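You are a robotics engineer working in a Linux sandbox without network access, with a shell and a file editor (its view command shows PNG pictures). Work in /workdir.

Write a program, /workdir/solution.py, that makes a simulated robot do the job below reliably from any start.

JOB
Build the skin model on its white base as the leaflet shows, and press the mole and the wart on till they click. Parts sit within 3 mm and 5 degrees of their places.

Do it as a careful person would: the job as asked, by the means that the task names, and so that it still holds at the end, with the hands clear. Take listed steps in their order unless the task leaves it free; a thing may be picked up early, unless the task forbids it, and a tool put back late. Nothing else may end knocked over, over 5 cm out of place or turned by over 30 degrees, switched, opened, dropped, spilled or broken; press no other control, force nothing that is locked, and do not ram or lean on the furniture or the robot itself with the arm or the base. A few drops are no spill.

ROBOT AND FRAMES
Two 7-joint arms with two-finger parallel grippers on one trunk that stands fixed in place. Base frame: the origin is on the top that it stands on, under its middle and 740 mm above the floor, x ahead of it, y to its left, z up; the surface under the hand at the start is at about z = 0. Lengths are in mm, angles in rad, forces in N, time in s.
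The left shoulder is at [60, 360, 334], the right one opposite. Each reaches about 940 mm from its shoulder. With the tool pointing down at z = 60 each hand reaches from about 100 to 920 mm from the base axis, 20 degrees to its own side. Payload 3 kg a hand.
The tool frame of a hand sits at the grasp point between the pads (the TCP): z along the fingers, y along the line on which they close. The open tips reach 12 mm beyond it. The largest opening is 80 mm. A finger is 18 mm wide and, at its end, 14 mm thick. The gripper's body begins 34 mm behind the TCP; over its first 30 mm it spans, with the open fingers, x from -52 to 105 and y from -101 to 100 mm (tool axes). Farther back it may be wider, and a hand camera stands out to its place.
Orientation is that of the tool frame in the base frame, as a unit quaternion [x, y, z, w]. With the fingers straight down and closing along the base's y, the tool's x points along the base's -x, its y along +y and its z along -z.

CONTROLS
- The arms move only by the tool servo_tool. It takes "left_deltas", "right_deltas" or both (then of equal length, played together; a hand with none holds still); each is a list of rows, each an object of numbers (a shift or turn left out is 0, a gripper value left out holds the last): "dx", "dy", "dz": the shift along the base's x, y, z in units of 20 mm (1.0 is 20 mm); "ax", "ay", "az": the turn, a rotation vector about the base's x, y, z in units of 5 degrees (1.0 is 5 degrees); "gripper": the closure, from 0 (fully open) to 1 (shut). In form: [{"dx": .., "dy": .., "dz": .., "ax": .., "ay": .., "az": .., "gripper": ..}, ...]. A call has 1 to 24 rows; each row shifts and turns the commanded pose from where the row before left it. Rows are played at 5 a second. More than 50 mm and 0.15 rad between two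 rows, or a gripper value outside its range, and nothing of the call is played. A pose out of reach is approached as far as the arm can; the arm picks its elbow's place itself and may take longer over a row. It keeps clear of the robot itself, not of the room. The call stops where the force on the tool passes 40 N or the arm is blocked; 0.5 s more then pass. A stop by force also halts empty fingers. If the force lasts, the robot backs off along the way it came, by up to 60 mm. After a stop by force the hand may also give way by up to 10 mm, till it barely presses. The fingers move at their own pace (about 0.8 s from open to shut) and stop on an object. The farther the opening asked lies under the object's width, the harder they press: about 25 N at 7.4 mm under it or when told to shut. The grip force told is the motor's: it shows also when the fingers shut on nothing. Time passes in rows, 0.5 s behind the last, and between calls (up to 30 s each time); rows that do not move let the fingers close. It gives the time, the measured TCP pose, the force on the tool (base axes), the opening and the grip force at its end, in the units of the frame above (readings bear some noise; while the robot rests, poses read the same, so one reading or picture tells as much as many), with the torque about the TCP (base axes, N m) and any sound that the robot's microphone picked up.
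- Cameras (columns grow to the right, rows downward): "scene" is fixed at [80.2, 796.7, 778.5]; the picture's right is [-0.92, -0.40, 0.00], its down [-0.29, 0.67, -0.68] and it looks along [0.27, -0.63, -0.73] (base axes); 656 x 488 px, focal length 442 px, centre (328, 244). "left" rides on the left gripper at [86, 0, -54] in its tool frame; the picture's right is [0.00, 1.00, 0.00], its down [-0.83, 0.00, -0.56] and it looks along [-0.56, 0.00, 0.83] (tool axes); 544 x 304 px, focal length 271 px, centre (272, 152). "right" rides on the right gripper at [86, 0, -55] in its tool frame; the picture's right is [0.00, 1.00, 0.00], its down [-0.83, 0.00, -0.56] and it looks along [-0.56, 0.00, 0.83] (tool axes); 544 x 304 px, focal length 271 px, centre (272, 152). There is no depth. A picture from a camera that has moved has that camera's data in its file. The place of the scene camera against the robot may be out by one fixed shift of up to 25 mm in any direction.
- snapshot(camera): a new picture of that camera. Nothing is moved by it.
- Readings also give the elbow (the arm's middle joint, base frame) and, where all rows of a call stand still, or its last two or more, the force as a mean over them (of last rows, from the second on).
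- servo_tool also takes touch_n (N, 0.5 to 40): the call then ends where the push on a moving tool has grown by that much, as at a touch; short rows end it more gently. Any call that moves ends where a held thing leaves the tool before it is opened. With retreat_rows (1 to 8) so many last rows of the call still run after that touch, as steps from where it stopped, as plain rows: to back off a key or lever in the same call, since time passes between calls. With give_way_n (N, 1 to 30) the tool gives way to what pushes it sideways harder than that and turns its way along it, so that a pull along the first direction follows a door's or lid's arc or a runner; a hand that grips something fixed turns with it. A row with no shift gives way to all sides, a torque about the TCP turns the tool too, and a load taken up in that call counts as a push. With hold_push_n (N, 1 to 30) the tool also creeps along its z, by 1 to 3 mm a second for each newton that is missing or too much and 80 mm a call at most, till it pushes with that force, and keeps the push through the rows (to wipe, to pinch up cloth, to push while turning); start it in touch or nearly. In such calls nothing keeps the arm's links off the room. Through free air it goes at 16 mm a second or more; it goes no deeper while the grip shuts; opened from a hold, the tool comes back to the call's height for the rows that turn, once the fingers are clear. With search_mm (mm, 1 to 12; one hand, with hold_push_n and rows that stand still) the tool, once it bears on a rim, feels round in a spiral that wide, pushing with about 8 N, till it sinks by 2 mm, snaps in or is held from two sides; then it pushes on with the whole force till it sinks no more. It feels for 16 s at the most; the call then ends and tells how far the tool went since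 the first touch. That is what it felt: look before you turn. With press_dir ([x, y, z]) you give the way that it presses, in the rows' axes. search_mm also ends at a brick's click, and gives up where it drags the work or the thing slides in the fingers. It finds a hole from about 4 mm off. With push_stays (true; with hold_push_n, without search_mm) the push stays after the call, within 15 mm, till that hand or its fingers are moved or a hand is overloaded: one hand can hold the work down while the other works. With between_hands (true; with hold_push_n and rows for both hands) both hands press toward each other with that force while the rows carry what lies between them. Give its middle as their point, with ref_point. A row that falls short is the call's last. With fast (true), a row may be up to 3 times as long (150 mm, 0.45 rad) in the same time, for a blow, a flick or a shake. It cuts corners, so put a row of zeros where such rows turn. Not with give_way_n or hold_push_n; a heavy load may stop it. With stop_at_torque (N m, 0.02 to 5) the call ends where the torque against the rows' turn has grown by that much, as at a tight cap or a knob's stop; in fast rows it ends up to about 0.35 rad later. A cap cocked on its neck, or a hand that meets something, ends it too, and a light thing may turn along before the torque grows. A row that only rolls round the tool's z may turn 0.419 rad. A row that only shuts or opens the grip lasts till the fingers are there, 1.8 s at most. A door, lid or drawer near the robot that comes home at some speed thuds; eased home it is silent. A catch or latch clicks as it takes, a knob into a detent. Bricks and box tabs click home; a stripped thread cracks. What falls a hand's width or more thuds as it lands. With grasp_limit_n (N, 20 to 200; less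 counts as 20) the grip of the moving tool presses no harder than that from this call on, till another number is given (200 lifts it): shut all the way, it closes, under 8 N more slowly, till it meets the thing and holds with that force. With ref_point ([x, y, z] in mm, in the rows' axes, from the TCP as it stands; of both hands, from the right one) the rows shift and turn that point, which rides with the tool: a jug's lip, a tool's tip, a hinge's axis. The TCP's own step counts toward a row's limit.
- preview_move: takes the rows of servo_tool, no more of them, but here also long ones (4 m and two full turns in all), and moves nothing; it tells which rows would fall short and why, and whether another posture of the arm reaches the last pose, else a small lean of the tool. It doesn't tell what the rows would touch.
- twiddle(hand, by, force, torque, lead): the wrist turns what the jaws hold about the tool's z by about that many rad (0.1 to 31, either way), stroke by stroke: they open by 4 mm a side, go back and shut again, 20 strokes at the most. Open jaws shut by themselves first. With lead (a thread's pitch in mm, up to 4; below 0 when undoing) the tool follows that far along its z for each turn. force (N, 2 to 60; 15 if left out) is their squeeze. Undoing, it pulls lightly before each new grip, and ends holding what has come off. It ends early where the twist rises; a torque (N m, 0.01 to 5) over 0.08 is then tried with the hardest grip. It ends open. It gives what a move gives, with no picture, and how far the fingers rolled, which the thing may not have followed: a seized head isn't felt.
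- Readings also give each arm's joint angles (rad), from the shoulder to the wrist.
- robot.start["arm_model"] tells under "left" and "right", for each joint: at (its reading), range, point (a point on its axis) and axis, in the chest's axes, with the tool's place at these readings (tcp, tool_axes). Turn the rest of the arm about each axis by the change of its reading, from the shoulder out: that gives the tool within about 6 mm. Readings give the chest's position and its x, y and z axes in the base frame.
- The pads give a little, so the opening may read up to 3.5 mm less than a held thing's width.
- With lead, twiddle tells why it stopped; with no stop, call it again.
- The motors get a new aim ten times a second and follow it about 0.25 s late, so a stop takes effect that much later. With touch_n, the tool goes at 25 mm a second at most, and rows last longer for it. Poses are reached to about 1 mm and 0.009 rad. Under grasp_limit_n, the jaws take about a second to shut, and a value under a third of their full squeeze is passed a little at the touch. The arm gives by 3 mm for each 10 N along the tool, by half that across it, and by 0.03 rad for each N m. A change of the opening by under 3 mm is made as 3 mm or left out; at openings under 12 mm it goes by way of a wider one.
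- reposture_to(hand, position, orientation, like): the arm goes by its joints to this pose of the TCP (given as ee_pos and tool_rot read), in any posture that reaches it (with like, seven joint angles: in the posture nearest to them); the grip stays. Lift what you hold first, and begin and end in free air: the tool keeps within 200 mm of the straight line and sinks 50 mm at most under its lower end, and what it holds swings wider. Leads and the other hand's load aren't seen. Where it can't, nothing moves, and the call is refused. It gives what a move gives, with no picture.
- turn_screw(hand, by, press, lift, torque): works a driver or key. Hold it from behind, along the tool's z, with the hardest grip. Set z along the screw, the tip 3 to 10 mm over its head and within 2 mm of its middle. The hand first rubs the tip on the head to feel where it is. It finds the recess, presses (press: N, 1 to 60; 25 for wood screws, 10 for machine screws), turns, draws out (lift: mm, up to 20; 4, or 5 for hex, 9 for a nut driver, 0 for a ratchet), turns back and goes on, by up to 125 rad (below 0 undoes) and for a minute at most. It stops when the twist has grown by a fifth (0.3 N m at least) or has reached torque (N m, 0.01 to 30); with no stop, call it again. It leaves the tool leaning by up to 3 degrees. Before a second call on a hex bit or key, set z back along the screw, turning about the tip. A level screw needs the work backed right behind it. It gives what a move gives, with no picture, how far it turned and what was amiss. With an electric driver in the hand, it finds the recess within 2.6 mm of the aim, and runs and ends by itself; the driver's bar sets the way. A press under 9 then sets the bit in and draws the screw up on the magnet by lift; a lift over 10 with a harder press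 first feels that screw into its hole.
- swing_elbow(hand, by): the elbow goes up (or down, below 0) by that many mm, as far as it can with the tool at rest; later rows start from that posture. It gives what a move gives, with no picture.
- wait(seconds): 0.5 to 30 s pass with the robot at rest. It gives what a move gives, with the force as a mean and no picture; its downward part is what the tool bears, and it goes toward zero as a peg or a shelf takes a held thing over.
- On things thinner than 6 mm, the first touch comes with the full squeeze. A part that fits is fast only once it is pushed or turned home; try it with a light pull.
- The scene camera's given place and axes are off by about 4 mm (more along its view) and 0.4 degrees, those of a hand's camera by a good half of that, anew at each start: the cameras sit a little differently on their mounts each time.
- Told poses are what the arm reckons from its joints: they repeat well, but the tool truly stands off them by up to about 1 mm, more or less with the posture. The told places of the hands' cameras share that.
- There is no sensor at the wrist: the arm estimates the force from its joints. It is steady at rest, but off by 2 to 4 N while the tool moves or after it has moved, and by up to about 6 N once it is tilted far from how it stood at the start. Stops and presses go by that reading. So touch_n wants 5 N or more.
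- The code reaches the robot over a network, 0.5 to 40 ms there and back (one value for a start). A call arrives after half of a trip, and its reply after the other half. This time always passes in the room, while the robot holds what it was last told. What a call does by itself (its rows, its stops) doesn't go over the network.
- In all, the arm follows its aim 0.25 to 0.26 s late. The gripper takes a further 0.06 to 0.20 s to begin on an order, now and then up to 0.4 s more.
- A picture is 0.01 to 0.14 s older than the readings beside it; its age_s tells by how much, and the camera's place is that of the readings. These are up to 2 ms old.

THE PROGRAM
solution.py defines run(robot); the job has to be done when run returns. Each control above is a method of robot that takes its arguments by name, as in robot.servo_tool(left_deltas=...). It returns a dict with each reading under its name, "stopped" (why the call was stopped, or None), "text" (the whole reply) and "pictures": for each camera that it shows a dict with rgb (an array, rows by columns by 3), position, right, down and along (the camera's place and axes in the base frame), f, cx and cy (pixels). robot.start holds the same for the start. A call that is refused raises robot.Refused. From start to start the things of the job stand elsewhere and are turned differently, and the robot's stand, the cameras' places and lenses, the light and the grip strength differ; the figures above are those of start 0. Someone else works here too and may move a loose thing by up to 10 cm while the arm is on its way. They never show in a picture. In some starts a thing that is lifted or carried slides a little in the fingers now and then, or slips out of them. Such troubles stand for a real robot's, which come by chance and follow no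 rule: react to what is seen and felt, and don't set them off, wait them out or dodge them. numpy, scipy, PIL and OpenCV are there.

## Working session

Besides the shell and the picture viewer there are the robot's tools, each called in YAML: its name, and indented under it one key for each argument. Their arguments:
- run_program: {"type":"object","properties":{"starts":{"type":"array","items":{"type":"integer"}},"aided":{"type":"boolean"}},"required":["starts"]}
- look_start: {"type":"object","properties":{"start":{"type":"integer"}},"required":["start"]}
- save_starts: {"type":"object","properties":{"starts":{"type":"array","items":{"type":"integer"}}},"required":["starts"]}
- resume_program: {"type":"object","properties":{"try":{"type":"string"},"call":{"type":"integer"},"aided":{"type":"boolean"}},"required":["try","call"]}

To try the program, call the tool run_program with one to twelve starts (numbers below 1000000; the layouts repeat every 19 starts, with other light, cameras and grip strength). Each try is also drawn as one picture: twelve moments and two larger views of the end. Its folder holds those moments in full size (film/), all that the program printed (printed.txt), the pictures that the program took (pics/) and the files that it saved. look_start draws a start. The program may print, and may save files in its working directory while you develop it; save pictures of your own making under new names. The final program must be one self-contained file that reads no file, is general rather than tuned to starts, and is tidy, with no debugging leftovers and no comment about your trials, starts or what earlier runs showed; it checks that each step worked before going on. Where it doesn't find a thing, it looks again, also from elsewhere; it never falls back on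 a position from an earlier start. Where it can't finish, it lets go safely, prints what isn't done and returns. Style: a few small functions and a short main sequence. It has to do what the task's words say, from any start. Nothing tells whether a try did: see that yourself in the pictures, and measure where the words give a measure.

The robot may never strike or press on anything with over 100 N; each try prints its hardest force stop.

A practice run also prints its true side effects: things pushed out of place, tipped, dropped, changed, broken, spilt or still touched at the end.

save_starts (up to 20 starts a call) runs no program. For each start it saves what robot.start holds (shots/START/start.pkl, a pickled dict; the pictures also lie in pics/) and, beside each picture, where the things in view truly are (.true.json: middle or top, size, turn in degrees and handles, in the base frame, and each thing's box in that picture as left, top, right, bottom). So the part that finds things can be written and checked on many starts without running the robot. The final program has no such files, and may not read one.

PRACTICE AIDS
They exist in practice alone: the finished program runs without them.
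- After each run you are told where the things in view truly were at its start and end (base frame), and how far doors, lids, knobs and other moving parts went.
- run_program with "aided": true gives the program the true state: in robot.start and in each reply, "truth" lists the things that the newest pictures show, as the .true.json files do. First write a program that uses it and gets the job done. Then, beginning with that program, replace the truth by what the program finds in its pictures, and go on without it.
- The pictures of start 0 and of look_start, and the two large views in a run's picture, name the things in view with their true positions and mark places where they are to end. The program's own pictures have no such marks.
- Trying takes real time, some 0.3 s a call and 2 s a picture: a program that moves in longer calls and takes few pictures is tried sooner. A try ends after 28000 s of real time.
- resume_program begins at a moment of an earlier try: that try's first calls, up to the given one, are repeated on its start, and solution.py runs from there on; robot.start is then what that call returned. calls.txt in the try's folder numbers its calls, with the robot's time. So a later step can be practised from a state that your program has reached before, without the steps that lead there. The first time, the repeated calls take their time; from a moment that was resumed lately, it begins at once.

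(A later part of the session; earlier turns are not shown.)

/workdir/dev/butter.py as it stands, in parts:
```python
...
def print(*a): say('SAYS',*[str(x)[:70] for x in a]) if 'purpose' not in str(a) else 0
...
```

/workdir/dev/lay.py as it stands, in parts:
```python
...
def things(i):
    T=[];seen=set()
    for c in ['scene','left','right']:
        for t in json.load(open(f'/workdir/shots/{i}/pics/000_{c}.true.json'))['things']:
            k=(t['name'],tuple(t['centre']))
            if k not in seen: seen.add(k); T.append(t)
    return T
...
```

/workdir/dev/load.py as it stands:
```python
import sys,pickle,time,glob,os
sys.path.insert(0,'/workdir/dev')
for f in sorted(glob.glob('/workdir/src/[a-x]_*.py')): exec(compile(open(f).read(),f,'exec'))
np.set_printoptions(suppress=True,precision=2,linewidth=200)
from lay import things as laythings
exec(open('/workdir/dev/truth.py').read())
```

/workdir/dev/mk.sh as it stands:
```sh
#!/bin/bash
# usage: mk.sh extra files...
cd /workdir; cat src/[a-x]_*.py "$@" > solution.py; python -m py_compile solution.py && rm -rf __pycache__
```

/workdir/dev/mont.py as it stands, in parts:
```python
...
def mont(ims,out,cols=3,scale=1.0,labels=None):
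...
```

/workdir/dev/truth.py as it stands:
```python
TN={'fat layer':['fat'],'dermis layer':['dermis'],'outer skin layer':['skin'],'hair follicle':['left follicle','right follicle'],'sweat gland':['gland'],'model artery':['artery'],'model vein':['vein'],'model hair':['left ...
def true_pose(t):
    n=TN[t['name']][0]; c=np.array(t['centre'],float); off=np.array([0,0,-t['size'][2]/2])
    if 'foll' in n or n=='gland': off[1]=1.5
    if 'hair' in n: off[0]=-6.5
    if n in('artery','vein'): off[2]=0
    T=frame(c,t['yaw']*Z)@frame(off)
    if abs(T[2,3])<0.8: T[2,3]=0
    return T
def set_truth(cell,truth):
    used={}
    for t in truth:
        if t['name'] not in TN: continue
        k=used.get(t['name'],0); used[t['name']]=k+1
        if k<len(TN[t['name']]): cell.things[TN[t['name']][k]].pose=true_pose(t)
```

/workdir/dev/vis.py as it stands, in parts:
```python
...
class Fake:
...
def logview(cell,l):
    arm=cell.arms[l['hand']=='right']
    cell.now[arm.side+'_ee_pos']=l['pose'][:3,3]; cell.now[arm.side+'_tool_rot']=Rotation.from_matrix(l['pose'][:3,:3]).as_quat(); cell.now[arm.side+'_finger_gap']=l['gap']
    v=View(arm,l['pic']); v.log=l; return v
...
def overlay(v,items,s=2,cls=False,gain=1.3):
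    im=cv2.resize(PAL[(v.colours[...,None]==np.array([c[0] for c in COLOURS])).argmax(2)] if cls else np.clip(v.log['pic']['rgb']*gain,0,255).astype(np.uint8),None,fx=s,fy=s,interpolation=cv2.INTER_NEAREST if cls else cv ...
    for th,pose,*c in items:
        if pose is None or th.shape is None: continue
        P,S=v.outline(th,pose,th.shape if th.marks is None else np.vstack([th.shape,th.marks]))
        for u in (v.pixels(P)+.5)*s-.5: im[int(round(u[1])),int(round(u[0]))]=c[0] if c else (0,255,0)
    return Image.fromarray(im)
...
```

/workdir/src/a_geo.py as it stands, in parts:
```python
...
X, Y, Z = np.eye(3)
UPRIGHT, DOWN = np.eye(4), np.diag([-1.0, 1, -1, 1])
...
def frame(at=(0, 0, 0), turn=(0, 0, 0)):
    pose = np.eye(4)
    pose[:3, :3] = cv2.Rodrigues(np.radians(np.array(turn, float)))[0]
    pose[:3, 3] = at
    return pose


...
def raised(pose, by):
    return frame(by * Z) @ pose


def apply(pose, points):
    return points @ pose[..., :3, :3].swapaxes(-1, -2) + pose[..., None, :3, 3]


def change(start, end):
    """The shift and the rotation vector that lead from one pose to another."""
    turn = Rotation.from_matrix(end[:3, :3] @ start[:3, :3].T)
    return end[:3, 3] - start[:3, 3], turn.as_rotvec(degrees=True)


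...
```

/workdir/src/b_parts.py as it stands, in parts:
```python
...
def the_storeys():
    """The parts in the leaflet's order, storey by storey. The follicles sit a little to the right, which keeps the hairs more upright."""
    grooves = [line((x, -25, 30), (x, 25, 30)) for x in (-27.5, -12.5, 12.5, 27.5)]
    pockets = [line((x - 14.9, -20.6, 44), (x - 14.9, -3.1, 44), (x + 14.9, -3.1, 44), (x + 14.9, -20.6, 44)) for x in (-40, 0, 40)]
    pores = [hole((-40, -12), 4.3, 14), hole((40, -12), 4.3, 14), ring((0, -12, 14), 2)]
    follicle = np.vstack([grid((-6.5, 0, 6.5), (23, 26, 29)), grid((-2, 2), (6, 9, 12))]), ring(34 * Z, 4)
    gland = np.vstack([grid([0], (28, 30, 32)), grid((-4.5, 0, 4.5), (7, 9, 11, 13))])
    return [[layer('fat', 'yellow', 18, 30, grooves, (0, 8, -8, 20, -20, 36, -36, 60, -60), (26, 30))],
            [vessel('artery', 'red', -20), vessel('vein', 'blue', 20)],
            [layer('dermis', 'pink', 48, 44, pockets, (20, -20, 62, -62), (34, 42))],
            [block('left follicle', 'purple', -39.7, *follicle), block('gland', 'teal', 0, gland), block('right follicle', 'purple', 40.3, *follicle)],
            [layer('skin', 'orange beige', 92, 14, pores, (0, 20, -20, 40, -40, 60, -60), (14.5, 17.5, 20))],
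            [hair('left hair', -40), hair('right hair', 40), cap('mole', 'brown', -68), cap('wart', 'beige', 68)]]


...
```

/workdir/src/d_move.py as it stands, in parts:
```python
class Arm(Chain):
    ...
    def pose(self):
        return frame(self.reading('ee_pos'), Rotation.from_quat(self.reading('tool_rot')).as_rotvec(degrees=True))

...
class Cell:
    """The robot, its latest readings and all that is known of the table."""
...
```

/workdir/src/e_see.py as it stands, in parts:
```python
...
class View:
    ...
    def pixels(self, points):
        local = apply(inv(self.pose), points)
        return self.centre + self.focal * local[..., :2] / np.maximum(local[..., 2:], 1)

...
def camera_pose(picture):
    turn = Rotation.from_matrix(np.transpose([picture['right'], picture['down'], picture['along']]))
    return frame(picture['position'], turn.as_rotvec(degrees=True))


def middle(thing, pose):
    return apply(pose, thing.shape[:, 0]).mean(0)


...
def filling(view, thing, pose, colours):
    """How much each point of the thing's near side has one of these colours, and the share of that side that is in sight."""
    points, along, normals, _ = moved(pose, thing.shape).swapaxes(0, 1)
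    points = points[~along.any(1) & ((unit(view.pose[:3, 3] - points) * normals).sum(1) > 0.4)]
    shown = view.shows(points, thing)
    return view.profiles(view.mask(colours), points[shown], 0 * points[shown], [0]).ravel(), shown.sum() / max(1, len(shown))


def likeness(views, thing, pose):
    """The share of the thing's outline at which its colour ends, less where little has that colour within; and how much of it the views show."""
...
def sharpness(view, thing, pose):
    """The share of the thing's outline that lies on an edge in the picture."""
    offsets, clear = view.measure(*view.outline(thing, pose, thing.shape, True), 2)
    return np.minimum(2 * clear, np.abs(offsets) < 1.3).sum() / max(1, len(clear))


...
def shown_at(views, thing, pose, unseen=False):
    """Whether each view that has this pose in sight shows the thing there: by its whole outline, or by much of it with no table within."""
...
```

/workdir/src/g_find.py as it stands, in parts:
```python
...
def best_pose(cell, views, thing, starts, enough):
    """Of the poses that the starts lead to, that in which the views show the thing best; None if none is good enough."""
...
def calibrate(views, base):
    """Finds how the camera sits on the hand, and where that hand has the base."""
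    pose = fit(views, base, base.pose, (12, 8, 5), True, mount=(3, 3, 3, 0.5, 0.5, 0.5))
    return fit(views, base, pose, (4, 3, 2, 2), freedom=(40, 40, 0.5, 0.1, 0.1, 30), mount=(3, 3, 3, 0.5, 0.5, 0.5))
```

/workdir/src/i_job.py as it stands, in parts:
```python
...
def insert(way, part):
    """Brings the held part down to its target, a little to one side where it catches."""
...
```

run_program:
  starts: [59,60,61,62,63,64,65,66,67,68]

```text
start 59: the program ran to its end; ended at 906 s after 579 calls; force stops 0; side effects: none; picture: runs/036_start59/film.png
truly, at the start (base frame, mm): fat layer middle [302.0, 315.0, 15.0], turned -116.0 degrees; dermis layer middle [367.0, -6.0, 22.0], turned 122.0 degrees; outer skin layer middle [407.0, 184.0, 7.0], turned -88.0 degrees; hair follicle middle [329.0, 188.0, 17.0], turned -28.0 degrees; hair follicle middle [328.0, 429.0, 17.0], turned 174.0 degrees; sweat gland middle [381.0, 501.0, 17.0], turned -176.0 degrees; model artery middle [471.0, -175.0, 20.0], turned -104.0 degrees; model vein middle [460.0, -219.0, 20.0], turned -104.0 degrees; model hair middle [454.0, -272.0, 56.0], turned -44.0 degrees; model hair middle [443.0, -315.0, 56.0], turned -44.0 degrees; model mole middle [279.0, 506.0, 8.0], turned 143.0 degrees; model wart middle [311.0, -199.0, 8.0], turned -122.0 degrees; leaflet middle [586.0, 111.0, 133.0], turned -94.0 degrees; model parts rest middle [455.0, -240.0, 16.0], turned -104.0 degrees; skin model base middle [226.0, 100.0, 58.0], turned -90.0 degrees; model wipes tub middle [699.0, -500.0, 70.0], turned -102.0 degrees
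truly, at the end (base frame, mm): fat layer middle [234.0, 101.0, 33.0], turned -90.0 degrees; dermis layer middle [234.0, 100.0, 70.0], turned -90.0 degrees; outer skin layer middle [235.0, 100.0, 99.0], turned -90.0 degrees; hair follicle middle [221.0, 140.0, 75.0], turned -90.0 degrees; hair follicle middle [221.0, 60.0, 75.0], turned -90.0 degrees; sweat gland middle [220.0, 100.0, 75.0], turned -90.0 degrees; model artery middle [235.0, 120.0, 48.0], turned -90.0 degrees; model vein middle [234.0, 80.0, 48.0], turned -90.0 degrees; model hair middle [222.0, 52.0, 114.0], turned -90.0 degrees; model hair middle [224.0, 132.0, 114.0], turned -87.0 degrees; model mole middle [244.0, 168.0, 115.0], turned 113.0 degrees; model wart middle [244.0, 32.0, 115.0], turned -151.0 degrees

start 60: the program ran to its end; ended at 990 s after 621 calls; force stops 0; side effects: none; picture: runs/036_start60/film.png
truly, at the start (base frame, mm): fat layer middle [243.0, 261.0, 15.0], turned 1.0 degrees; dermis layer middle [480.0, -462.0, 22.0], turned -33.0 degrees; outer skin layer middle [420.0, 257.0, 7.0], turned -83.0 degrees; hair follicle middle [409.0, -281.0, 17.0], turned 113.0 degrees; hair follicle middle [385.0, 553.0, 17.0], turned 145.0 degrees; sweat gland middle [365.0, 370.0, 17.0], turned -13.0 degrees; model artery middle [482.0, -221.0, 20.0], turned -92.0 degrees; model vein middle [481.0, -266.0, 20.0], turned -92.0 degrees; model hair middle [485.0, -319.0, 56.0], turned -32.0 degrees; model hair middle [483.0, -363.0, 56.0], turned -32.0 degrees; model mole middle [354.0, 234.0, 8.0], turned -73.0 degrees; model wart middle [423.0, -86.0, 8.0], turned 145.0 degrees; leaflet middle [657.0, -11.0, 133.0], turned -92.0 degrees; model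 parts rest middle [480.0, -287.0, 16.0], turned -92.0 degrees; model wipes tub middle [749.0, -550.0, 70.0], turned -102.0 degrees; skin model base middle [276.0, 50.0, 58.0], turned -90.0 degrees
truly, at the end (base frame, mm): fat layer middle [284.0, 50.0, 33.0], turned -90.0 degrees; dermis layer middle [284.0, 50.0, 70.0], turned -90.0 degrees; outer skin layer middle [284.0, 51.0, 99.0], turned -90.0 degrees; hair follicle middle [270.0, 90.0, 75.0], turned -89.0 degrees; hair follicle middle [271.0, 11.0, 75.0], turned -90.0 degrees; sweat gland middle [270.0, 50.0, 75.0], turned -90.0 degrees; model artery middle [285.0, 71.0, 48.0], turned -90.0 degrees; model vein middle [283.0, 30.0, 48.0], turned 90.0 degrees; model hair middle [272.0, 3.0, 114.0], turned -88.0 degrees; model hair middle [272.0, 83.0, 114.0], turned -87.0 degrees; model mole middle [294.0, 118.0, 115.0], turned -150.0 degrees; model wart middle [294.0, -18.0, 115.0], turned 145.0 degrees

start 61: the program ran to its end; ended at 1010 s after 628 calls; force stops 0; side effects: none; picture: runs/036_start61/film.png
truly, at the start (base frame, mm): fat layer middle [355.0, 387.0, 15.0], turned 153.0 degrees; dermis layer middle [442.0, -46.0, 22.0], turned -129.0 degrees; outer skin layer middle [456.0, 108.0, 7.0], turned 11.0 degrees; hair follicle middle [274.0, -395.0, 17.0], turned 33.0 degrees; hair follicle middle [148.0, 131.0, 17.0], turned -95.0 degrees; sweat gland middle [419.0, -188.0, 17.0], turned -129.0 degrees; model artery middle [468.0, -309.0, 20.0], turned -97.0 degrees; model vein middle [463.0, -353.0, 20.0], turned -97.0 degrees; model hair middle [464.0, -407.0, 56.0], turned -36.0 degrees; model hair middle [458.0, -450.0, 56.0], turned -36.0 degrees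; model mole middle [507.0, 257.0, 8.0], turned 75.0 degrees; model wart middle [148.0, -203.0, 8.0], turned 47.0 degrees; leaflet middle [679.0, 22.0, 133.0], turned -87.0 degrees; model parts rest middle [461.0, -374.0, 16.0], turned -97.0 degrees; model wipes tub middle [749.0, -650.0, 70.0], turned -102.0 degrees
truly, at the end (base frame, mm): fat layer middle [284.0, -51.0, 33.0], turned -90.0 degrees; dermis layer middle [284.0, -50.0, 70.0], turned -90.0 degrees; outer skin layer middle [284.0, -49.0, 99.0], turned -90.0 degrees; sweat gland middle [269.0, -50.0, 75.0], turned -90.0 degrees; model hair middle [273.0, -17.0, 114.0], turned -91.0 degrees; model hair middle [272.0, -97.0, 114.0], turned -90.0 degrees; model mole middle [294.0, 18.0, 115.0], turned 180.0 degrees; model wart middle [294.0, -118.0, 115.0], turned 13.0 degrees

start 62: the program ran to its end; ended at 958 s after 616 calls; force stops 0; side effects: none; picture: runs/036_start62/film.png
truly, at the start (base frame, mm): fat layer middle [230.0, 211.0, 15.0], turned 24.0 degrees; dermis layer middle [528.0, -318.0, 22.0], turned 95.0 degrees; outer skin layer middle [455.0, 134.0, 7.0], turned 148.0 degrees; hair follicle middle [442.0, -163.0, 17.0], turned 11.0 degrees; hair follicle middle [408.0, 323.0, 17.0], turned -15.0 degrees; sweat gland middle [448.0, -86.0, 17.0], turned 134.0 degrees; model artery middle [439.0, -355.0, 20.0], turned -100.0 degrees; model vein middle [431.0, -399.0, 20.0], turned -100.0 degrees; model hair middle [428.0, -452.0, 56.0], turned -40.0 degrees; model hair middle [420.0, -496.0, 56.0], turned -40.0 degrees; model mole middle [497.0, 248.0, 8.0], turned 70.0 degrees; model wart middle [385.0, -269.0, 8.0], turned -34.0 degrees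; leaflet middle [673.0, 16.0, 133.0], turned -87.0 degrees; model parts rest middle [427.0, -420.0, 16.0], turned -100.0 degrees; model wipes tub middle [749.0, -650.0, 70.0], turned -102.0 degrees; skin model base middle [276.0, -50.0, 58.0], turned -90.0 degrees
truly, at the end (base frame, mm): fat layer middle [284.0, -50.0, 33.0], turned -90.0 degrees; dermis layer middle [284.0, -50.0, 70.0], turned -90.0 degrees; outer skin layer middle [284.0, -50.0, 99.0], turned -90.0 degrees; hair follicle middle [270.0, -10.0, 75.0], turned -90.0 degrees; hair follicle middle [270.0, -90.0, 75.0], turned -90.0 degrees; sweat gland middle [269.0, -50.0, 75.0], turned -90.0 degrees; model artery middle [283.0, -30.0, 48.0], turned -90.0 degrees; model vein middle [283.0, -70.0, 48.0], turned 90.0 degrees; model hair middle [273.0, -97.0, 114.0], turned -90.0 degrees; model hair middle [273.0, -17.0, 114.0], turned -90.0 degrees; model mole middle [294.0, 18.0, 115.0], turned -21.0 degrees; model wart middle [294.0, -118.0, 115.0], turned -48.0 degrees
Once more, as the dermis has moved.

start 63: the program ran to its end; ended at 2885 s after 1473 calls; force stops 0; side effects: none; picture: runs/036_start63/film.png
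truly, at the start (base frame, mm): fat layer middle [134.0, 214.0, 15.0], turned -131.0 degrees; dermis layer middle [128.0, -83.0, 22.0], turned 74.0 degrees; outer skin layer middle [615.0, 287.0, 7.0], turned -47.0 degrees; hair follicle middle [412.0, 101.0, 17.0], turned -68.0 degrees; hair follicle middle [377.0, 158.0, 17.0], turned -78.0 degrees; sweat gland middle [343.0, 247.0, 17.0], turned -107.0 degrees; model artery middle [444.0, -177.0, 20.0], turned -87.0 degrees; model vein middle [447.0, -222.0, 20.0], turned -87.0 degrees; model hair middle [456.0, -274.0, 56.0], turned -27.0 degrees; model hair middle [458.0, -318.0, 56.0], turned -27.0 degrees; model mole middle [400.0, 225.0, 8.0], turned 126.0 degrees; model wart middle [338.0, -215.0, 8.0], turned -153.0 degrees; model parts rest middle [448.0, -243.0, 16.0], turned -87.0 degrees; leaflet middle [666.0, -30.0, 133.0], turned -91.0 degrees; model wipes tub middle [749.0, -550.0, 70.0], turned -102.0 degrees; skin model base middle [276.0, 50.0, 58.0], turned -90.0 degrees
truly, at the end (base frame, mm): fat layer middle [284.0, 51.0, 33.0], turned -90.0 degrees; dermis layer middle [284.0, 50.0, 70.0], turned -90.0 degrees; outer skin layer middle [284.0, 51.0, 99.0], turned -90.0 degrees; hair follicle middle [271.0, 90.0, 75.0], turned -90.0 degrees; hair follicle middle [271.0, 10.0, 75.0], turned -90.0 degrees; sweat gland middle [270.0, 50.0, 75.0], turned -90.0 degrees; model artery middle [285.0, 70.0, 48.0], turned -90.0 degrees; model vein middle [284.0, 30.0, 48.0], turned 90.0 degrees; model hair middle [273.0, 3.0, 114.0], turned -87.0 degrees; model hair middle [272.0, 83.0, 114.0], turned -91.0 degrees; model mole middle [294.0, 118.0, 115.0], turned 141.0 degrees; model wart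 middle [294.0, -18.0, 115.0], turned 177.0 degrees
Once more, as the left arm stopped: stopped in row 5 (left hand): the held thing left the tool; the commanded pose is now the measured one.
Once more, as the right arm stopped: stopped (right hand): the held thing left the tool; the commanded pose is now the measured one.
Once more, as the right arm stopped: stopped in row 12 (right hand): the held thing left the tool; the commanded pose is now the measured one.
Once more, as the right hair does not go in.
Once more, as the fingers missed the right hair.

start 64: the program ran to its end; ended at 986 s after 624 calls; force stops 0; side effects: none; picture: runs/036_start64/film.png
truly, at the start (base frame, mm): fat layer middle [364.0, 260.0, 15.0], turned -108.0 degrees; dermis layer middle [95.0, -554.0, 22.0], turned -125.0 degrees; outer skin layer middle [400.0, -73.0, 7.0], turned 88.0 degrees; hair follicle middle [418.0, -230.0, 17.0], turned -110.0 degrees; sweat gland middle [476.0, -117.0, 17.0], turned 118.0 degrees; model artery middle [335.0, -375.0, 20.0], turned -65.0 degrees; model vein middle [354.0, -415.0, 20.0], turned -65.0 degrees; model hair middle [382.0, -461.0, 56.0], turned -5.0 degrees; model hair middle [401.0, -501.0, 56.0], turned -5.0 degrees; model mole middle [499.0, 47.0, 8.0], turned 108.0 degrees; model wart middle [487.0, -238.0, 8.0], turned 69.0 degrees; leaflet middle [648.0, -55.0, 133.0], turned -85.0 degrees; model parts rest middle [363.0, -435.0, 16.0], turned -65.0 degrees
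truly, at the end (base frame, mm): fat layer middle [284.0, -150.0, 33.0], turned -90.0 degrees; dermis layer middle [284.0, -150.0, 70.0], turned -90.0 degrees; outer skin layer middle [284.0, -150.0, 99.0], turned -90.0 degrees; hair follicle middle [271.0, -110.0, 75.0], turned -90.0 degrees; hair follicle middle [271.0, -190.0, 75.0], turned -90.0 degrees; sweat gland middle [271.0, -151.0, 75.0], turned -90.0 degrees; model artery middle [284.0, -130.0, 48.0], turned -90.0 degrees; model vein middle [283.0, -170.0, 48.0], turned 90.0 degrees; model hair middle [272.0, -118.0, 114.0], turned -89.0 degrees; model hair middle [273.0, -198.0, 114.0], turned -91.0 degrees; model mole middle [294.0, -82.0, 115.0], turned 32.0 degrees; model wart middle [294.0, -218.0, 115.0], turned 113.0 degrees

start 65: the program ran to its end; ended at 900 s after 571 calls; force stops 0; side effects: none; picture: runs/036_start65/film.png
truly, at the start (base frame, mm): fat layer middle [265.0, 156.0, 15.0], turned -49.0 degrees; dermis layer middle [462.0, -95.0, 22.0], turned 78.0 degrees; outer skin layer middle [463.0, 88.0, 7.0], turned -161.0 degrees; hair follicle middle [446.0, -305.0, 17.0], turned 98.0 degrees; hair follicle middle [512.0, 267.0, 17.0], turned 132.0 degrees; model artery middle [407.0, -376.0, 20.0], turned -116.0 degrees; model vein middle [388.0, -416.0, 20.0], turned -116.0 degrees; model hair middle [370.0, -466.0, 56.0], turned -56.0 degrees; model hair middle [351.0, -506.0, 56.0], turned -56.0 degrees; model wart middle [482.0, -382.0, 8.0], turned 169.0 degrees; model parts rest middle [378.0, -435.0, 16.0], turned -116.0 degrees; leaflet middle [673.0, -1.0, 133.0], turned -88.0 degrees; skin model base middle [276.0, -50.0, 58.0], turned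 -90.0 degrees; model wipes tub middle [749.0, -650.0, 70.0], turned -102.0 degrees
truly, at the end (base frame, mm): fat layer middle [284.0, -50.0, 33.0], turned -90.0 degrees; dermis layer middle [284.0, -50.0, 70.0], turned -90.0 degrees; outer skin layer middle [284.0, -50.0, 99.0], turned -90.0 degrees; hair follicle middle [271.0, -89.0, 75.0], turned -90.0 degrees; sweat gland middle [271.0, -49.0, 75.0], turned -90.0 degrees; model hair middle [273.0, -97.0, 114.0], turned -89.0 degrees; model hair middle [274.0, -17.0, 114.0], turned -91.0 degrees; model mole middle [294.0, 18.0, 115.0], turned 70.0 degrees; model wart middle [294.0, -118.0, 115.0], turned -116.0 degrees

start 66: the program ran to its end; ended at 1356 s after 874 calls; force stops 0; side effects: none; picture: runs/036_start66/film.png
truly, at the start (base frame, mm): fat layer middle [467.0, 120.0, 15.0], turned 93.0 degrees; dermis layer middle [195.0, -505.0, 22.0], turned 139.0 degrees; outer skin layer middle [135.0, -62.0, 7.0], turned 72.0 degrees; hair follicle middle [388.0, -342.0, 17.0], turned -88.0 degrees; hair follicle middle [531.0, -67.0, 17.0], turned 93.0 degrees; sweat gland middle [478.0, -253.0, 17.0], turned 108.0 degrees; model artery middle [323.0, -524.0, 20.0], turned -82.0 degrees; model vein middle [329.0, -569.0, 20.0], turned -82.0 degrees; model hair middle [342.0, -620.0, 56.0], turned -22.0 degrees; model hair middle [348.0, -664.0, 56.0], turned -22.0 degrees; model mole middle [486.0, -63.0, 8.0], turned -141.0 degrees; model wart middle [551.0, -554.0, 8.0], turned -14.0 degrees; model parts rest middle [331.0, -590.0, 16.0], turned -82.0 degrees; leaflet middle [692.0, -225.0, 133.0], turned -88.0 degrees; skin model base middle [276.0, -250.0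, 58.0], turned -90.0 degrees
truly, at the end (base frame, mm): fat layer middle [284.0, -251.0, 33.0], turned -90.0 degrees; dermis layer middle [285.0, -250.0, 70.0], turned -90.0 degrees; outer skin layer middle [285.0, -250.0, 99.0], turned -90.0 degrees; hair follicle middle [271.0, -210.0, 75.0], turned -90.0 degrees; hair follicle middle [271.0, -291.0, 75.0], turned -90.0 degrees; sweat gland middle [271.0, -250.0, 75.0], turned -90.0 degrees; model artery middle [284.0, -231.0, 48.0], turned -90.0 degrees; model hair middle [274.0, -218.0, 114.0], turned -89.0 degrees; model hair middle [273.0, -297.0, 114.0], turned -86.0 degrees; model mole middle [294.0, -182.0, 115.0], turned -126.0 degrees; model wart middle [294.0, -318.0, 115.0], turned 1.0 degrees
Once more, as the right arm falls short.

start 67: the program ran to its end; ended at 959 s after 613 calls; force stops 0; side effects: none; picture: runs/036_start67/film.png
truly, at the start (base frame, mm): fat layer middle [284.0, 212.0, 15.0], turned 154.0 degrees; dermis layer middle [290.0, -243.0, 22.0], turned -180.0 degrees; outer skin layer middle [433.0, 167.0, 7.0], turned 81.0 degrees; hair follicle middle [296.0, 87.0, 17.0], turned -151.0 degrees; hair follicle middle [440.0, 293.0, 17.0], turned 133.0 degrees; sweat gland middle [359.0, -85.0, 17.0], turned -110.0 degrees; model artery middle [264.0, -333.0, 20.0], turned -64.0 degrees; model vein middle [284.0, -373.0, 20.0], turned -64.0 degrees; model hair middle [313.0, -418.0, 56.0], turned -4.0 degrees; model hair middle [333.0, -457.0, 56.0], turned -4.0 degrees; model mole middle [484.0, 397.0, 8.0], turned -159.0 degrees; leaflet middle [624.0, -127.0, 133.0], turned -101.0 degrees; model parts rest middle [293.0, -392.0, 16.0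], turned -64.0 degrees; model wipes tub middle [699.0, -650.0, 70.0], turned -102.0 degrees
truly, at the end (base frame, mm): fat layer middle [234.0, -51.0, 33.0], turned -90.0 degrees; dermis layer middle [234.0, -51.0, 70.0], turned -90.0 degrees; outer skin layer middle [235.0, -51.0, 99.0], turned -90.0 degrees; hair follicle middle [221.0, -10.0, 75.0], turned -90.0 degrees; hair follicle middle [221.0, -91.0, 75.0], turned -90.0 degrees; sweat gland middle [220.0, -51.0, 75.0], turned -91.0 degrees; model hair middle [224.0, -98.0, 114.0], turned -89.0 degrees; model hair middle [222.0, -18.0, 114.0], turned -89.0 degrees; model mole middle [244.0, 17.0, 115.0], turned 111.0 degrees; model wart middle [244.0, -119.0, 115.0], turned 102.0 degrees

start 68: the program ran to its end; ended at 821 s after 512 calls; force stops 0; side effects: none; picture: runs/036_start68/film.png
truly, at the start (base frame, mm): fat layer middle [264.0, 336.0, 15.0], turned 52.0 degrees; dermis layer middle [274.0, -172.0, 22.0], turned 14.0 degrees; outer skin layer middle [385.0, 312.0, 7.0], turned 92.0 degrees; hair follicle middle [383.0, -32.0, 17.0], turned 155.0 degrees; hair follicle middle [245.0, 205.0, 17.0], turned -10.0 degrees; sweat gland middle [393.0, 59.0, 17.0], turned -70.0 degrees; model artery middle [301.0, -301.0, 20.0], turned -53.0 degrees; model vein middle [328.0, -337.0, 20.0], turned -53.0 degrees; model hair middle [365.0, -376.0, 56.0], turned 7.0 degrees; model hair middle [391.0, -411.0, 56.0], turned 7.0 degrees; model mole middle [280.0, 461.0, 8.0], turned -5.0 degrees; model wart middle [176.0, -325.0, 8.0], turned 43.0 degrees; leaflet middle [576.0, 45.0, 133.0], turned -86.0 degrees; model parts rest middle [341.0, -354.0, 16.0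], turned -53.0 degrees; model wipes tub middle [749.0, -550.0, 70.0], turned -102.0 degrees
truly, at the end (base frame, mm): fat layer middle [284.0, 52.0, 33.0], turned -90.0 degrees; dermis layer middle [285.0, 51.0, 70.0], turned -90.0 degrees; outer skin layer middle [385.0, 312.0, 7.0], turned 92.0 degrees; hair follicle middle [271.0, 90.0, 75.0], turned -90.0 degrees; hair follicle middle [272.0, 10.0, 75.0], turned -90.0 degrees; sweat gland middle [271.0, 51.0, 75.0], turned -90.0 degrees; model artery middle [284.0, 71.0, 48.0], turned -90.0 degrees; model vein middle [284.0, 31.0, 48.0], turned 90.0 degrees; model hair middle [365.0, -376.0, 56.0], turned 7.0 degrees; model hair middle [391.0, -411.0, 56.0], turned 7.0 degrees; model mole middle [280.0, 461.0, 8.0], turned -5.0 degrees; model wart middle [176.0, -325.0, 8.0], turned 43.0 degrees; skin model base middle [276.0, 51.0, 58.0], turned -90.0 degrees; leaflet middle [576.0, 45.0, 133.0], turned -86.0 degrees; model parts rest middle [340.0, -354.0, 16.0], turned -53.0 degrees
Once more, as the gland has moved.
Stopped, as the gland is not to be found. Not done: skin, left hair, right hair, mole, wart.
```

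```bash
cd /workdir && cat dev/mont.py && ls runs/036_start68/pics/*.png | wc -l && python - <<'E'
import glob,json,sys
sys.path.insert(0,'dev')
from PIL import Image
from mont import mont
fs=sorted(glob.glob('runs/036_start68/pics/*.png'))
print([f.split('/')[-1][:-4] for f in fs[-62:]])
sel=fs[-58:-34]
mont([Image.open(f) for f in sel],'v/m.png',4,0.7,[f.split('/')[-1] for f in sel])
E
```

```text
import sys,pickle
from PIL import Image,ImageDraw
def mont(ims,out,cols=3,scale=1.0,labels=None):
    w,h=[int(x*scale) for x in ims[0].size]
    W=Image.new('RGB',(w*cols,h*((len(ims)+cols-1)//cols)))
    for i,im in enumerate(ims):
        im=im.resize((w,h),Image.LANCZOS)
        if labels: ImageDraw.Draw(im).text((3,3),str(labels[i]),fill=(255,255,0))
        W.paste(im,((i%cols)*w,(i//cols)*h))
    W.save(out)
150
['363_right', '365_right', '368_right', '370_right', '376_right', '378_right', '384_right', '394_right', '396_right', '399_right', '401_right', '405_right', '407_right', '413_right', '415_right', '421_right', '433_right', '435_right', '437_right', '439_right', '441_right', '443_right', '445_right', '447_right', '449_right', '451_right', '453_right', '456_right', '459_right', '462_right', '464_right', '467_right', '469_right', '471_right', '478_left', '481_left', '483_left', '486_left', '488_left', '494_right', '497_right', '499_right', '504_right', '506_right', '509_right', '511_right', '513_right', '515_right', '521_left', '524_left', '526_left', '529_left', '531_left', '537_right', '540_right', '542_right', '545_right', '547_right', '550_right', '553_right', '556_right', '559_right']
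```

View /workdir/v/m.png

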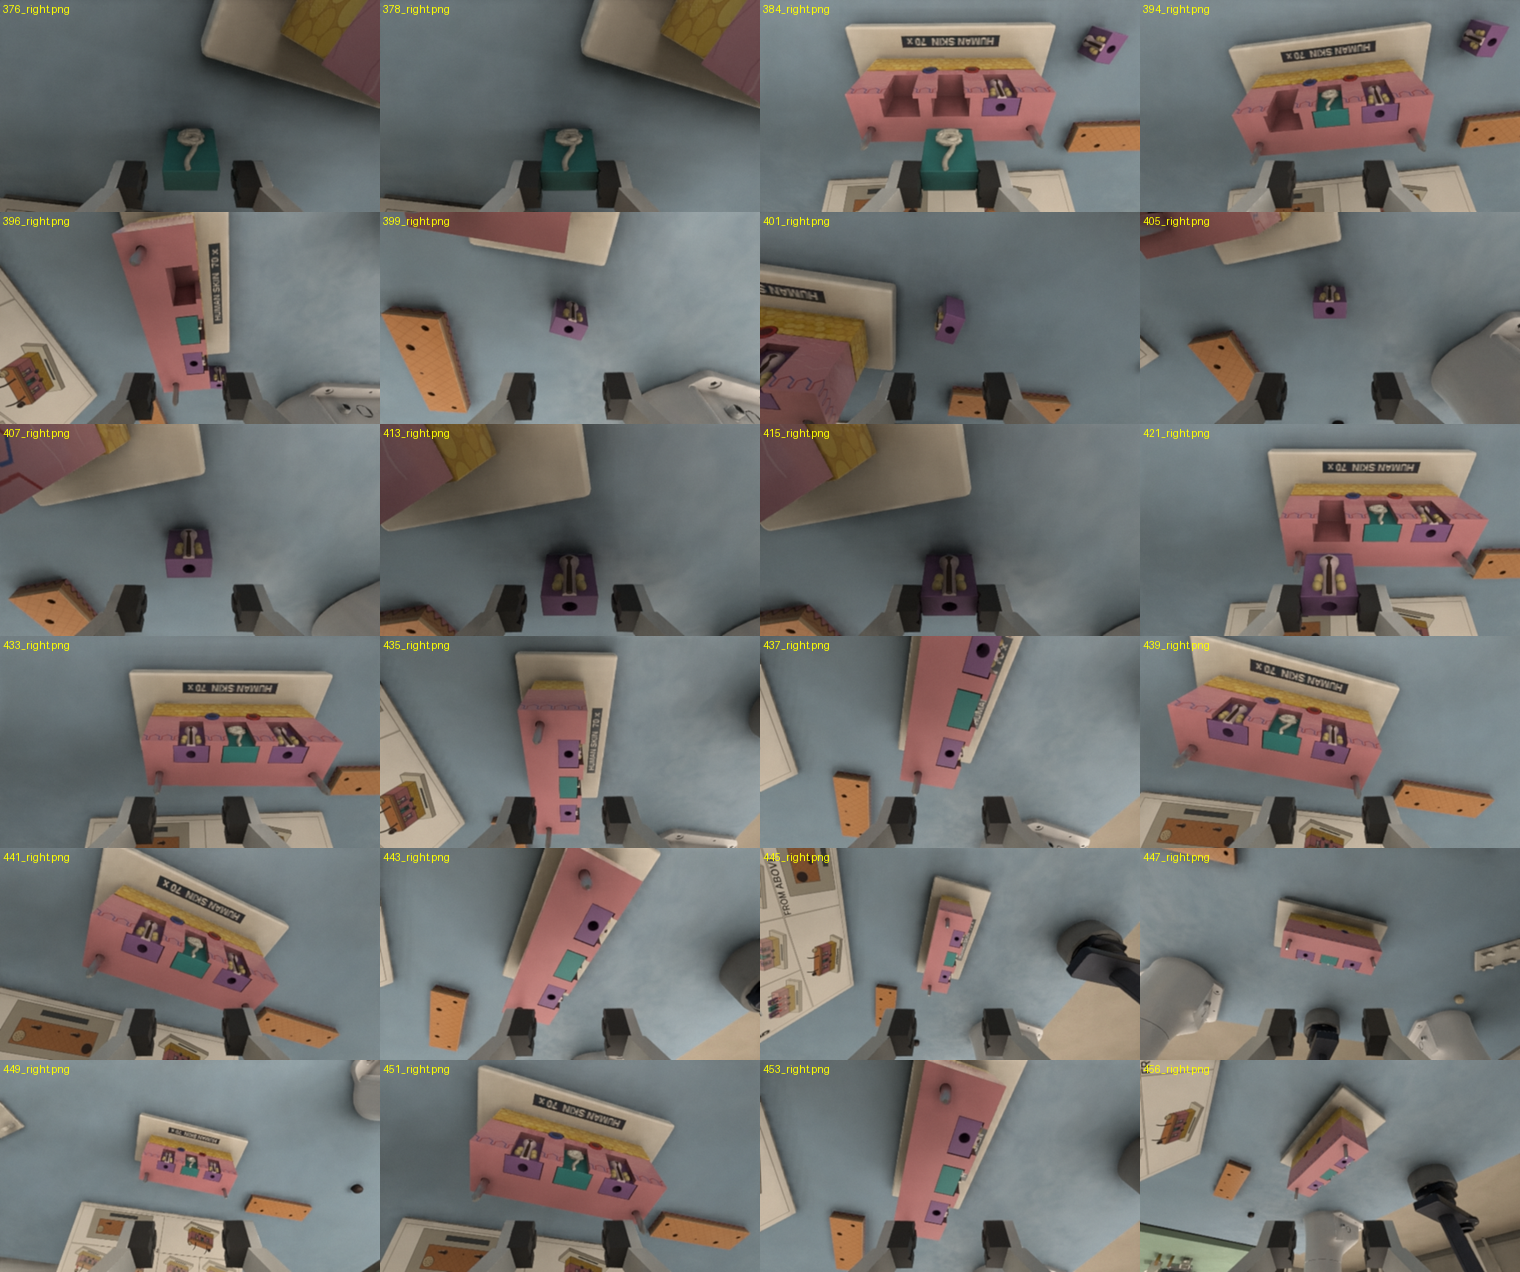

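```bash
cd /workdir && export OMP_NUM_THREADS=1 && cat > dev/raw.py <<'E'
# views from the pictures of a run without a log
exec(open('/workdir/dev/vis.py').read())
import json
def rawcell(n,bx,by,upto=99):
    cell=Cell(Fake(n)); B=frame((bx,by,0),-90*Z); cell.things['base'].pose=B
    for a in cell.arms: a.base=B
    for p in cell.parts[:upto]: p.pose=p.goal=B@p.place
    return cell
def rawview(cell,f,gap=37):
    pic=json.load(open(f[:-4]+'.json')); pic['rgb']=np.array(Image.open(f).convert('RGB')); side=f[:-4].split('_')[-1]; arm=cell.arms[side=='right']
    return logview(cell,dict(hand=side,pic=pic,pose=camera_pose(pic)@inv(arm.lens),gap=gap,part=None,name=os.path.basename(f)))
def files(r): return [f for f in sorted(glob.glob(f'/workdir/runs/{r}/pics/*.png'),key=lambda f:int(os.path.basename(f).split('_')[0])) if '/000_' not in f]
def rawgauge(cell,r):
    base=cell.things['base']; keep=[p.pose for p in cell.parts]
    for p in cell.parts: p.pose=None
    V=[rawview(cell,f,80) for f in files(r)[10:22]]
    for a in cell.arms:
        vs=[v for v in V if v.arm is a and norm(v.pixels(base.pose[None,:3,3]+30*Z)[0]-v.centre)<25]
        if vs: a.base=calibrate(vs,base)
    for p,k in zip(cell.parts,keep): p.pose=k
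E
cat > dev/t28.py <<'E'
exec(open('/workdir/dev/raw.py').read())
r='036_start68'; cell=rawcell(68,276,51,7); rawgauge(cell,r); g=cell.things['gland']; ims=[];lab=[]
for pair in (394,396),(441,443),(451,453):
    vs=[rawview(cell,f'/workdir/runs/{r}/pics/{i}_right.png') for i in pair]
    p=best_pose(cell,vs,g,[g.pose],0.0); print(pair,change(g.goal,p),likeness(vs,g,p),shown_at(vs,g,p))
    for v in vs:
        t,seen=filling(v,g,p,'table'); print('  ',likeness([v],g,p),'table',t.mean(),'seen',seen,'sharp',sharpness(v,g,p),'fill',filling(v,g,p,'teal')[0].mean())
        u=v.pixels(apply(g.goal,34*Z[None]))[0]; c=np.log(v.image[int(u[1]),int(u[0])]+3); T=np.log(np.median(v.image[v.colours=='table'],0)+3); d=c-T; print('   tint',d[0]-d[1],d[2]-d[1],d.mean())
        for k in 0,1:
            im=overlay(v,[(g,p)],3,k==1); ims.append(im.crop((int(u[0]*3-150),int(u[1]*3-150),int(u[0]*3+150),int(u[1]*3+150)))); lab.append(v.log['name'])
mont(ims,'/workdir/v/m.png',4,1,lab)
E
python dev/t28.py
```

```text
(394, 396) (array([ 1.41, -0.2 , -1.47]), array([ 0.71, -0.26,  1.  ])) (np.float64(0.925), np.float64(0.9)) True
   (np.float64(0.9347826086956522), np.float64(0.4)) table 0.012337755 seen 0.4 sharp 0.6956522 fill 0.98728245
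   tint -0.625067 -0.10638428 -0.35418773
   (np.float64(0.9117647058823529), np.float64(0.5)) table 0.0011652431 seen 0.5 sharp 0.64705884 fill 0.99883205
   tint -0.4969325 -0.1019578 -0.376232
(441, 443) (array([ 0.97,  0.77, -1.65]), array([1.38, 0.3 , 0.22])) (np.float64(0.8823529411764706), np.float64(0.9)) True
   (np.float64(0.9411764705882353), np.float64(0.4)) table 0.00022337749 seen 0.4 sharp 0.9411765 fill 0.9997762
   tint -0.62581325 -0.11133194 -0.46895877
   (np.float64(0.8235294117647058), np.float64(0.5)) table 0.016039414 seen 0.5 sharp 0.88235295 fill 0.9839394
   tint -0.3250332 -0.09730625 -0.18940003
(451, 453) (array([ 0.63,  0.99, -1.44]), array([0.67, 0.16, 0.23])) (np.float64(0.8529411764705882), np.float64(0.9)) True
   (np.float64(0.9411764705882353), np.float64(0.4)) table 0.00011290639 seen 0.4 sharp 0.9705882 fill 0.9998865
   tint -0.6345649 -0.10939884 -0.4477493
   (np.float64(0.7647058823529411), np.float64(0.5)) table 0.00070826034 seen 0.5 sharp 0.9117647 fill 0.99929166
   tint -0.3506236 -0.102377415 -0.21672757
```

```bash
cd /workdir && bash dev/mk.sh dev/truth.py dev/z_dbg.py
```

```text
(no output)
```

run_program:
  starts: [68,66]
  aided: true

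```text
start 68: the program ran to its end; ended at 1113 s after 684 calls; force stops 0; side effects: none; picture: runs/037_start68/film.png
truly, at the start (base frame, mm): fat layer middle [264.0, 336.0, 15.0], turned 52.0 degrees; dermis layer middle [274.0, -172.0, 22.0], turned 14.0 degrees; outer skin layer middle [385.0, 312.0, 7.0], turned 92.0 degrees; hair follicle middle [383.0, -32.0, 17.0], turned 155.0 degrees; hair follicle middle [245.0, 205.0, 17.0], turned -10.0 degrees; sweat gland middle [393.0, 59.0, 17.0], turned -70.0 degrees; model artery middle [301.0, -301.0, 20.0], turned -53.0 degrees; model vein middle [328.0, -337.0, 20.0], turned -53.0 degrees; model hair middle [365.0, -376.0, 56.0], turned 7.0 degrees; model hair middle [391.0, -411.0, 56.0], turned 7.0 degrees; model mole middle [280.0, 461.0, 8.0], turned -5.0 degrees; model wart middle [176.0, -325.0, 8.0], turned 43.0 degrees; leaflet middle [576.0, 45.0, 133.0], turned -86.0 degrees; model parts rest middle [341.0, -354.0, 16.0], turned -53.0 degrees; model wipes tub middle [749.0, -550.0, 70.0], turned -102.0 degrees
truly, at the end (base frame, mm): fat layer middle [284.0, 50.0, 33.0], turned -90.0 degrees; dermis layer middle [284.0, 50.0, 70.0], turned -90.0 degrees; outer skin layer middle [284.0, 50.0, 99.0], turned -90.0 degrees; model hair middle [272.0, 82.0, 114.0], turned -90.0 degrees; model hair middle [273.0, 2.0, 114.0], turned -88.0 degrees; model mole middle [294.0, 118.0, 115.0], turned -35.0 degrees; model wart middle [294.0, -18.0, 115.0], turned 25.0 degrees
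Once more, as the left arm stopped: stopped (left hand): the held thing left the tool; the commanded pose is now the measured one.
Once more, as the left arm falls short.

start 66: the program ran to its end; ended at 1448 s after 940 calls; force stops 0; side effects: none; picture: runs/037_start66/film.png
truly, at the start (base frame, mm): fat layer middle [467.0, 120.0, 15.0], turned 93.0 degrees; dermis layer middle [195.0, -505.0, 22.0], turned 139.0 degrees; outer skin layer middle [135.0, -62.0, 7.0], turned 72.0 degrees; hair follicle middle [388.0, -342.0, 17.0], turned -88.0 degrees; hair follicle middle [531.0, -67.0, 17.0], turned 93.0 degrees; sweat gland middle [478.0, -253.0, 17.0], turned 108.0 degrees; model artery middle [323.0, -524.0, 20.0], turned -82.0 degrees; model vein middle [329.0, -569.0, 20.0], turned -82.0 degrees; model hair middle [342.0, -620.0, 56.0], turned -22.0 degrees; model hair middle [348.0, -664.0, 56.0], turned -22.0 degrees; model mole middle [486.0, -63.0, 8.0], turned -141.0 degrees; model wart middle [551.0, -554.0, 8.0], turned -14.0 degrees; model parts rest middle [331.0, -590.0, 16.0], turned -82.0 degrees; leaflet middle [692.0, -225.0, 133.0], turned -88.0 degrees; skin model base middle [276.0, -250.0, 58.0], turned -90.0 degrees
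truly, at the end (base frame, mm): fat layer middle [285.0, -250.0, 33.0], turned -90.0 degrees; dermis layer middle [284.0, -250.0, 70.0], turned -90.0 degrees; outer skin layer middle [285.0, -250.0, 99.0], turned -90.0 degrees; hair follicle middle [271.0, -210.0, 75.0], turned -90.0 degrees; hair follicle middle [271.0, -290.0, 75.0], turned -90.0 degrees; sweat gland middle [270.0, -250.0, 75.0], turned -90.0 degrees; model hair middle [274.0, -298.0, 114.0], turned -88.0 degrees; model hair middle [273.0, -218.0, 114.0], turned -87.0 degrees; model mole middle [294.0, -182.0, 115.0], turned 113.0 degrees; model wart middle [295.0, -318.0, 115.0], turned 16.0 degrees
```

```bash
cd /workdir && export OMP_NUM_THREADS=1 && cat > dev/t29.py <<'E'
exec(open('/workdir/dev/raw.py').read())
r='036_start68'; cell=rawcell(68,276,50,4); rawgauge(cell,r); T=cell.things; g=T['gland']; d=T['dermis']
print([ (change(UPRIGHT,a.mount),a.base[:3,3]) for a in cell.arms])
F=files(r); V=[rawview(cell,f,58) for f in F[22:]]
def aimed_at(p,pose): return [v for v in V if norm(v.pixels(middle(p,pose)[None])[0]-v.centre)<6]
vs=aimed_at(d,d.goal); print([v.log['name'] for v in vs]); vs=vs[:2]
d.goal=d.pose=vs[0].arm.base@d.place
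d.pose=best_pose(cell,vs,d,[d.pose],0.35); print('dermis',d.pose[:3,3],change(d.goal,d.pose))
def insp(n,pair):
    p=T[n]; vs=[rawview(cell,f'/workdir/runs/{r}/pics/{i}_right.png') for i in pair]
    if p.pose is None: p.pose=p.goal=cell.arms[1].base@p.place
    q=best_pose(cell,vs,p,[p.pose,p.goal],0.35)
    if q is None: print(n,pair,None); return
    print(n,pair,*change(p.goal,q),np.array(likeness(vs,p,q)),shown_at(vs,p,q),[filling(v,p,q,'table')[1] for v in vs]); p.pose=q
D=d.pose
for dz in (0,0.3,0.6,1):
    d.pose=raised(D,dz); print('dz',dz)
    for n in 'gland','right follicle': T[n].pose=None
    T['left follicle'].pose=T['left follicle'].goal=cell.arms[1].base@T['left follicle'].place
    for n,pair in ('gland',(394,396)),('right follicle',(433,435)),('left follicle',(437,439)),('gland',(441,443)),('gland',(451,453)): insp(n,pair)
E
python dev/t29.py
```

```text
[((array([ 3.13,  1.04, -5.47]), array([ 0.37,  0.02, -0.26])), array([275.95,  49.69,   0.03])), ((array([ 0.23, -0.91, -0.98]), array([-0.24,  0.02,  0.02])), array([275.99,  49.49,  -0.06]))]
['264_left.png', '266_left.png', '384_right.png', '449_right.png']
dermis [283.    50.29  48.68] (array([-0.97,  0.56,  0.66]), array([-0.25,  0.9 ,  0.29]))
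dz 0
gland (394, 396) [ 1.42  1.63 -1.43] [ 0.67 -0.32  0.77] [0.95 0.9 ] True [np.float64(0.4), np.float64(0.5)]
right follicle (433, 435) [ 0.91  0.85 -0.52] [0.49 0.31 0.48] [0.98 0.9 ] True [np.float64(0.4), np.float64(0.5)]
left follicle (437, 439) [ 1.09  1.04 -1.13] [ 0.03 -0.16 -0.66] [1.  0.9] True [np.float64(0.5), np.float64(0.4)]
gland (441, 443) [ 1.13  0.92 -2.29] [-0.01  0.36  0.83] [0 0] False [np.float64(0.0), np.float64(0.0)]
gland (451, 453) None
dz 0.3
gland (394, 396) [ 1.41  1.76 -1.4 ] [ 0.7  -0.31  0.8 ] [0.93 0.75] True [np.float64(0.3333333333333333), np.float64(0.4166666666666667)]
right follicle (433, 435) [ 0.92  0.87 -0.53] [0.51 0.3  0.4 ] [0.99 0.9 ] True [np.float64(0.4), np.float64(0.5)]
left follicle (437, 439) [ 1.13  1.05 -1.17] [-0.01 -0.16  0.21] [1.  0.9] True [np.float64(0.5), np.float64(0.4)]
gland (441, 443) None
gland (451, 453) None
dz 0.6
gland (394, 396) [ 0.04  0.84 -1.47] [0.02 0.13 0.4 ] [0 0] False [np.float64(0.0), np.float64(0.0)]
right follicle (433, 435) [ 0.9   0.95 -0.5 ] [0.61 0.31 0.33] [1.  0.9] True [np.float64(0.4), np.float64(0.5)]
left follicle (437, 439) [ 1.05  0.95 -1.15] [-0.15 -0.1  -0.09] [1.  0.9] True [np.float64(0.5), np.float64(0.4)]
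gland (441, 443) None
gland (451, 453) None
dz 1
gland (394, 396) None
right follicle (433, 435) [ 0.89  0.85 -0.46] [0.43 0.32 1.14] [1.  0.9] True [np.float64(0.4), np.float64(0.5)]
left follicle (437, 439) [ 1.12  1.03 -1.06] [-0.05 -0.01  2.5 ] [1.   0.45] True [np.float64(0.25), np.float64(0.2)]
gland (441, 443) None
gland (451, 453) None
```

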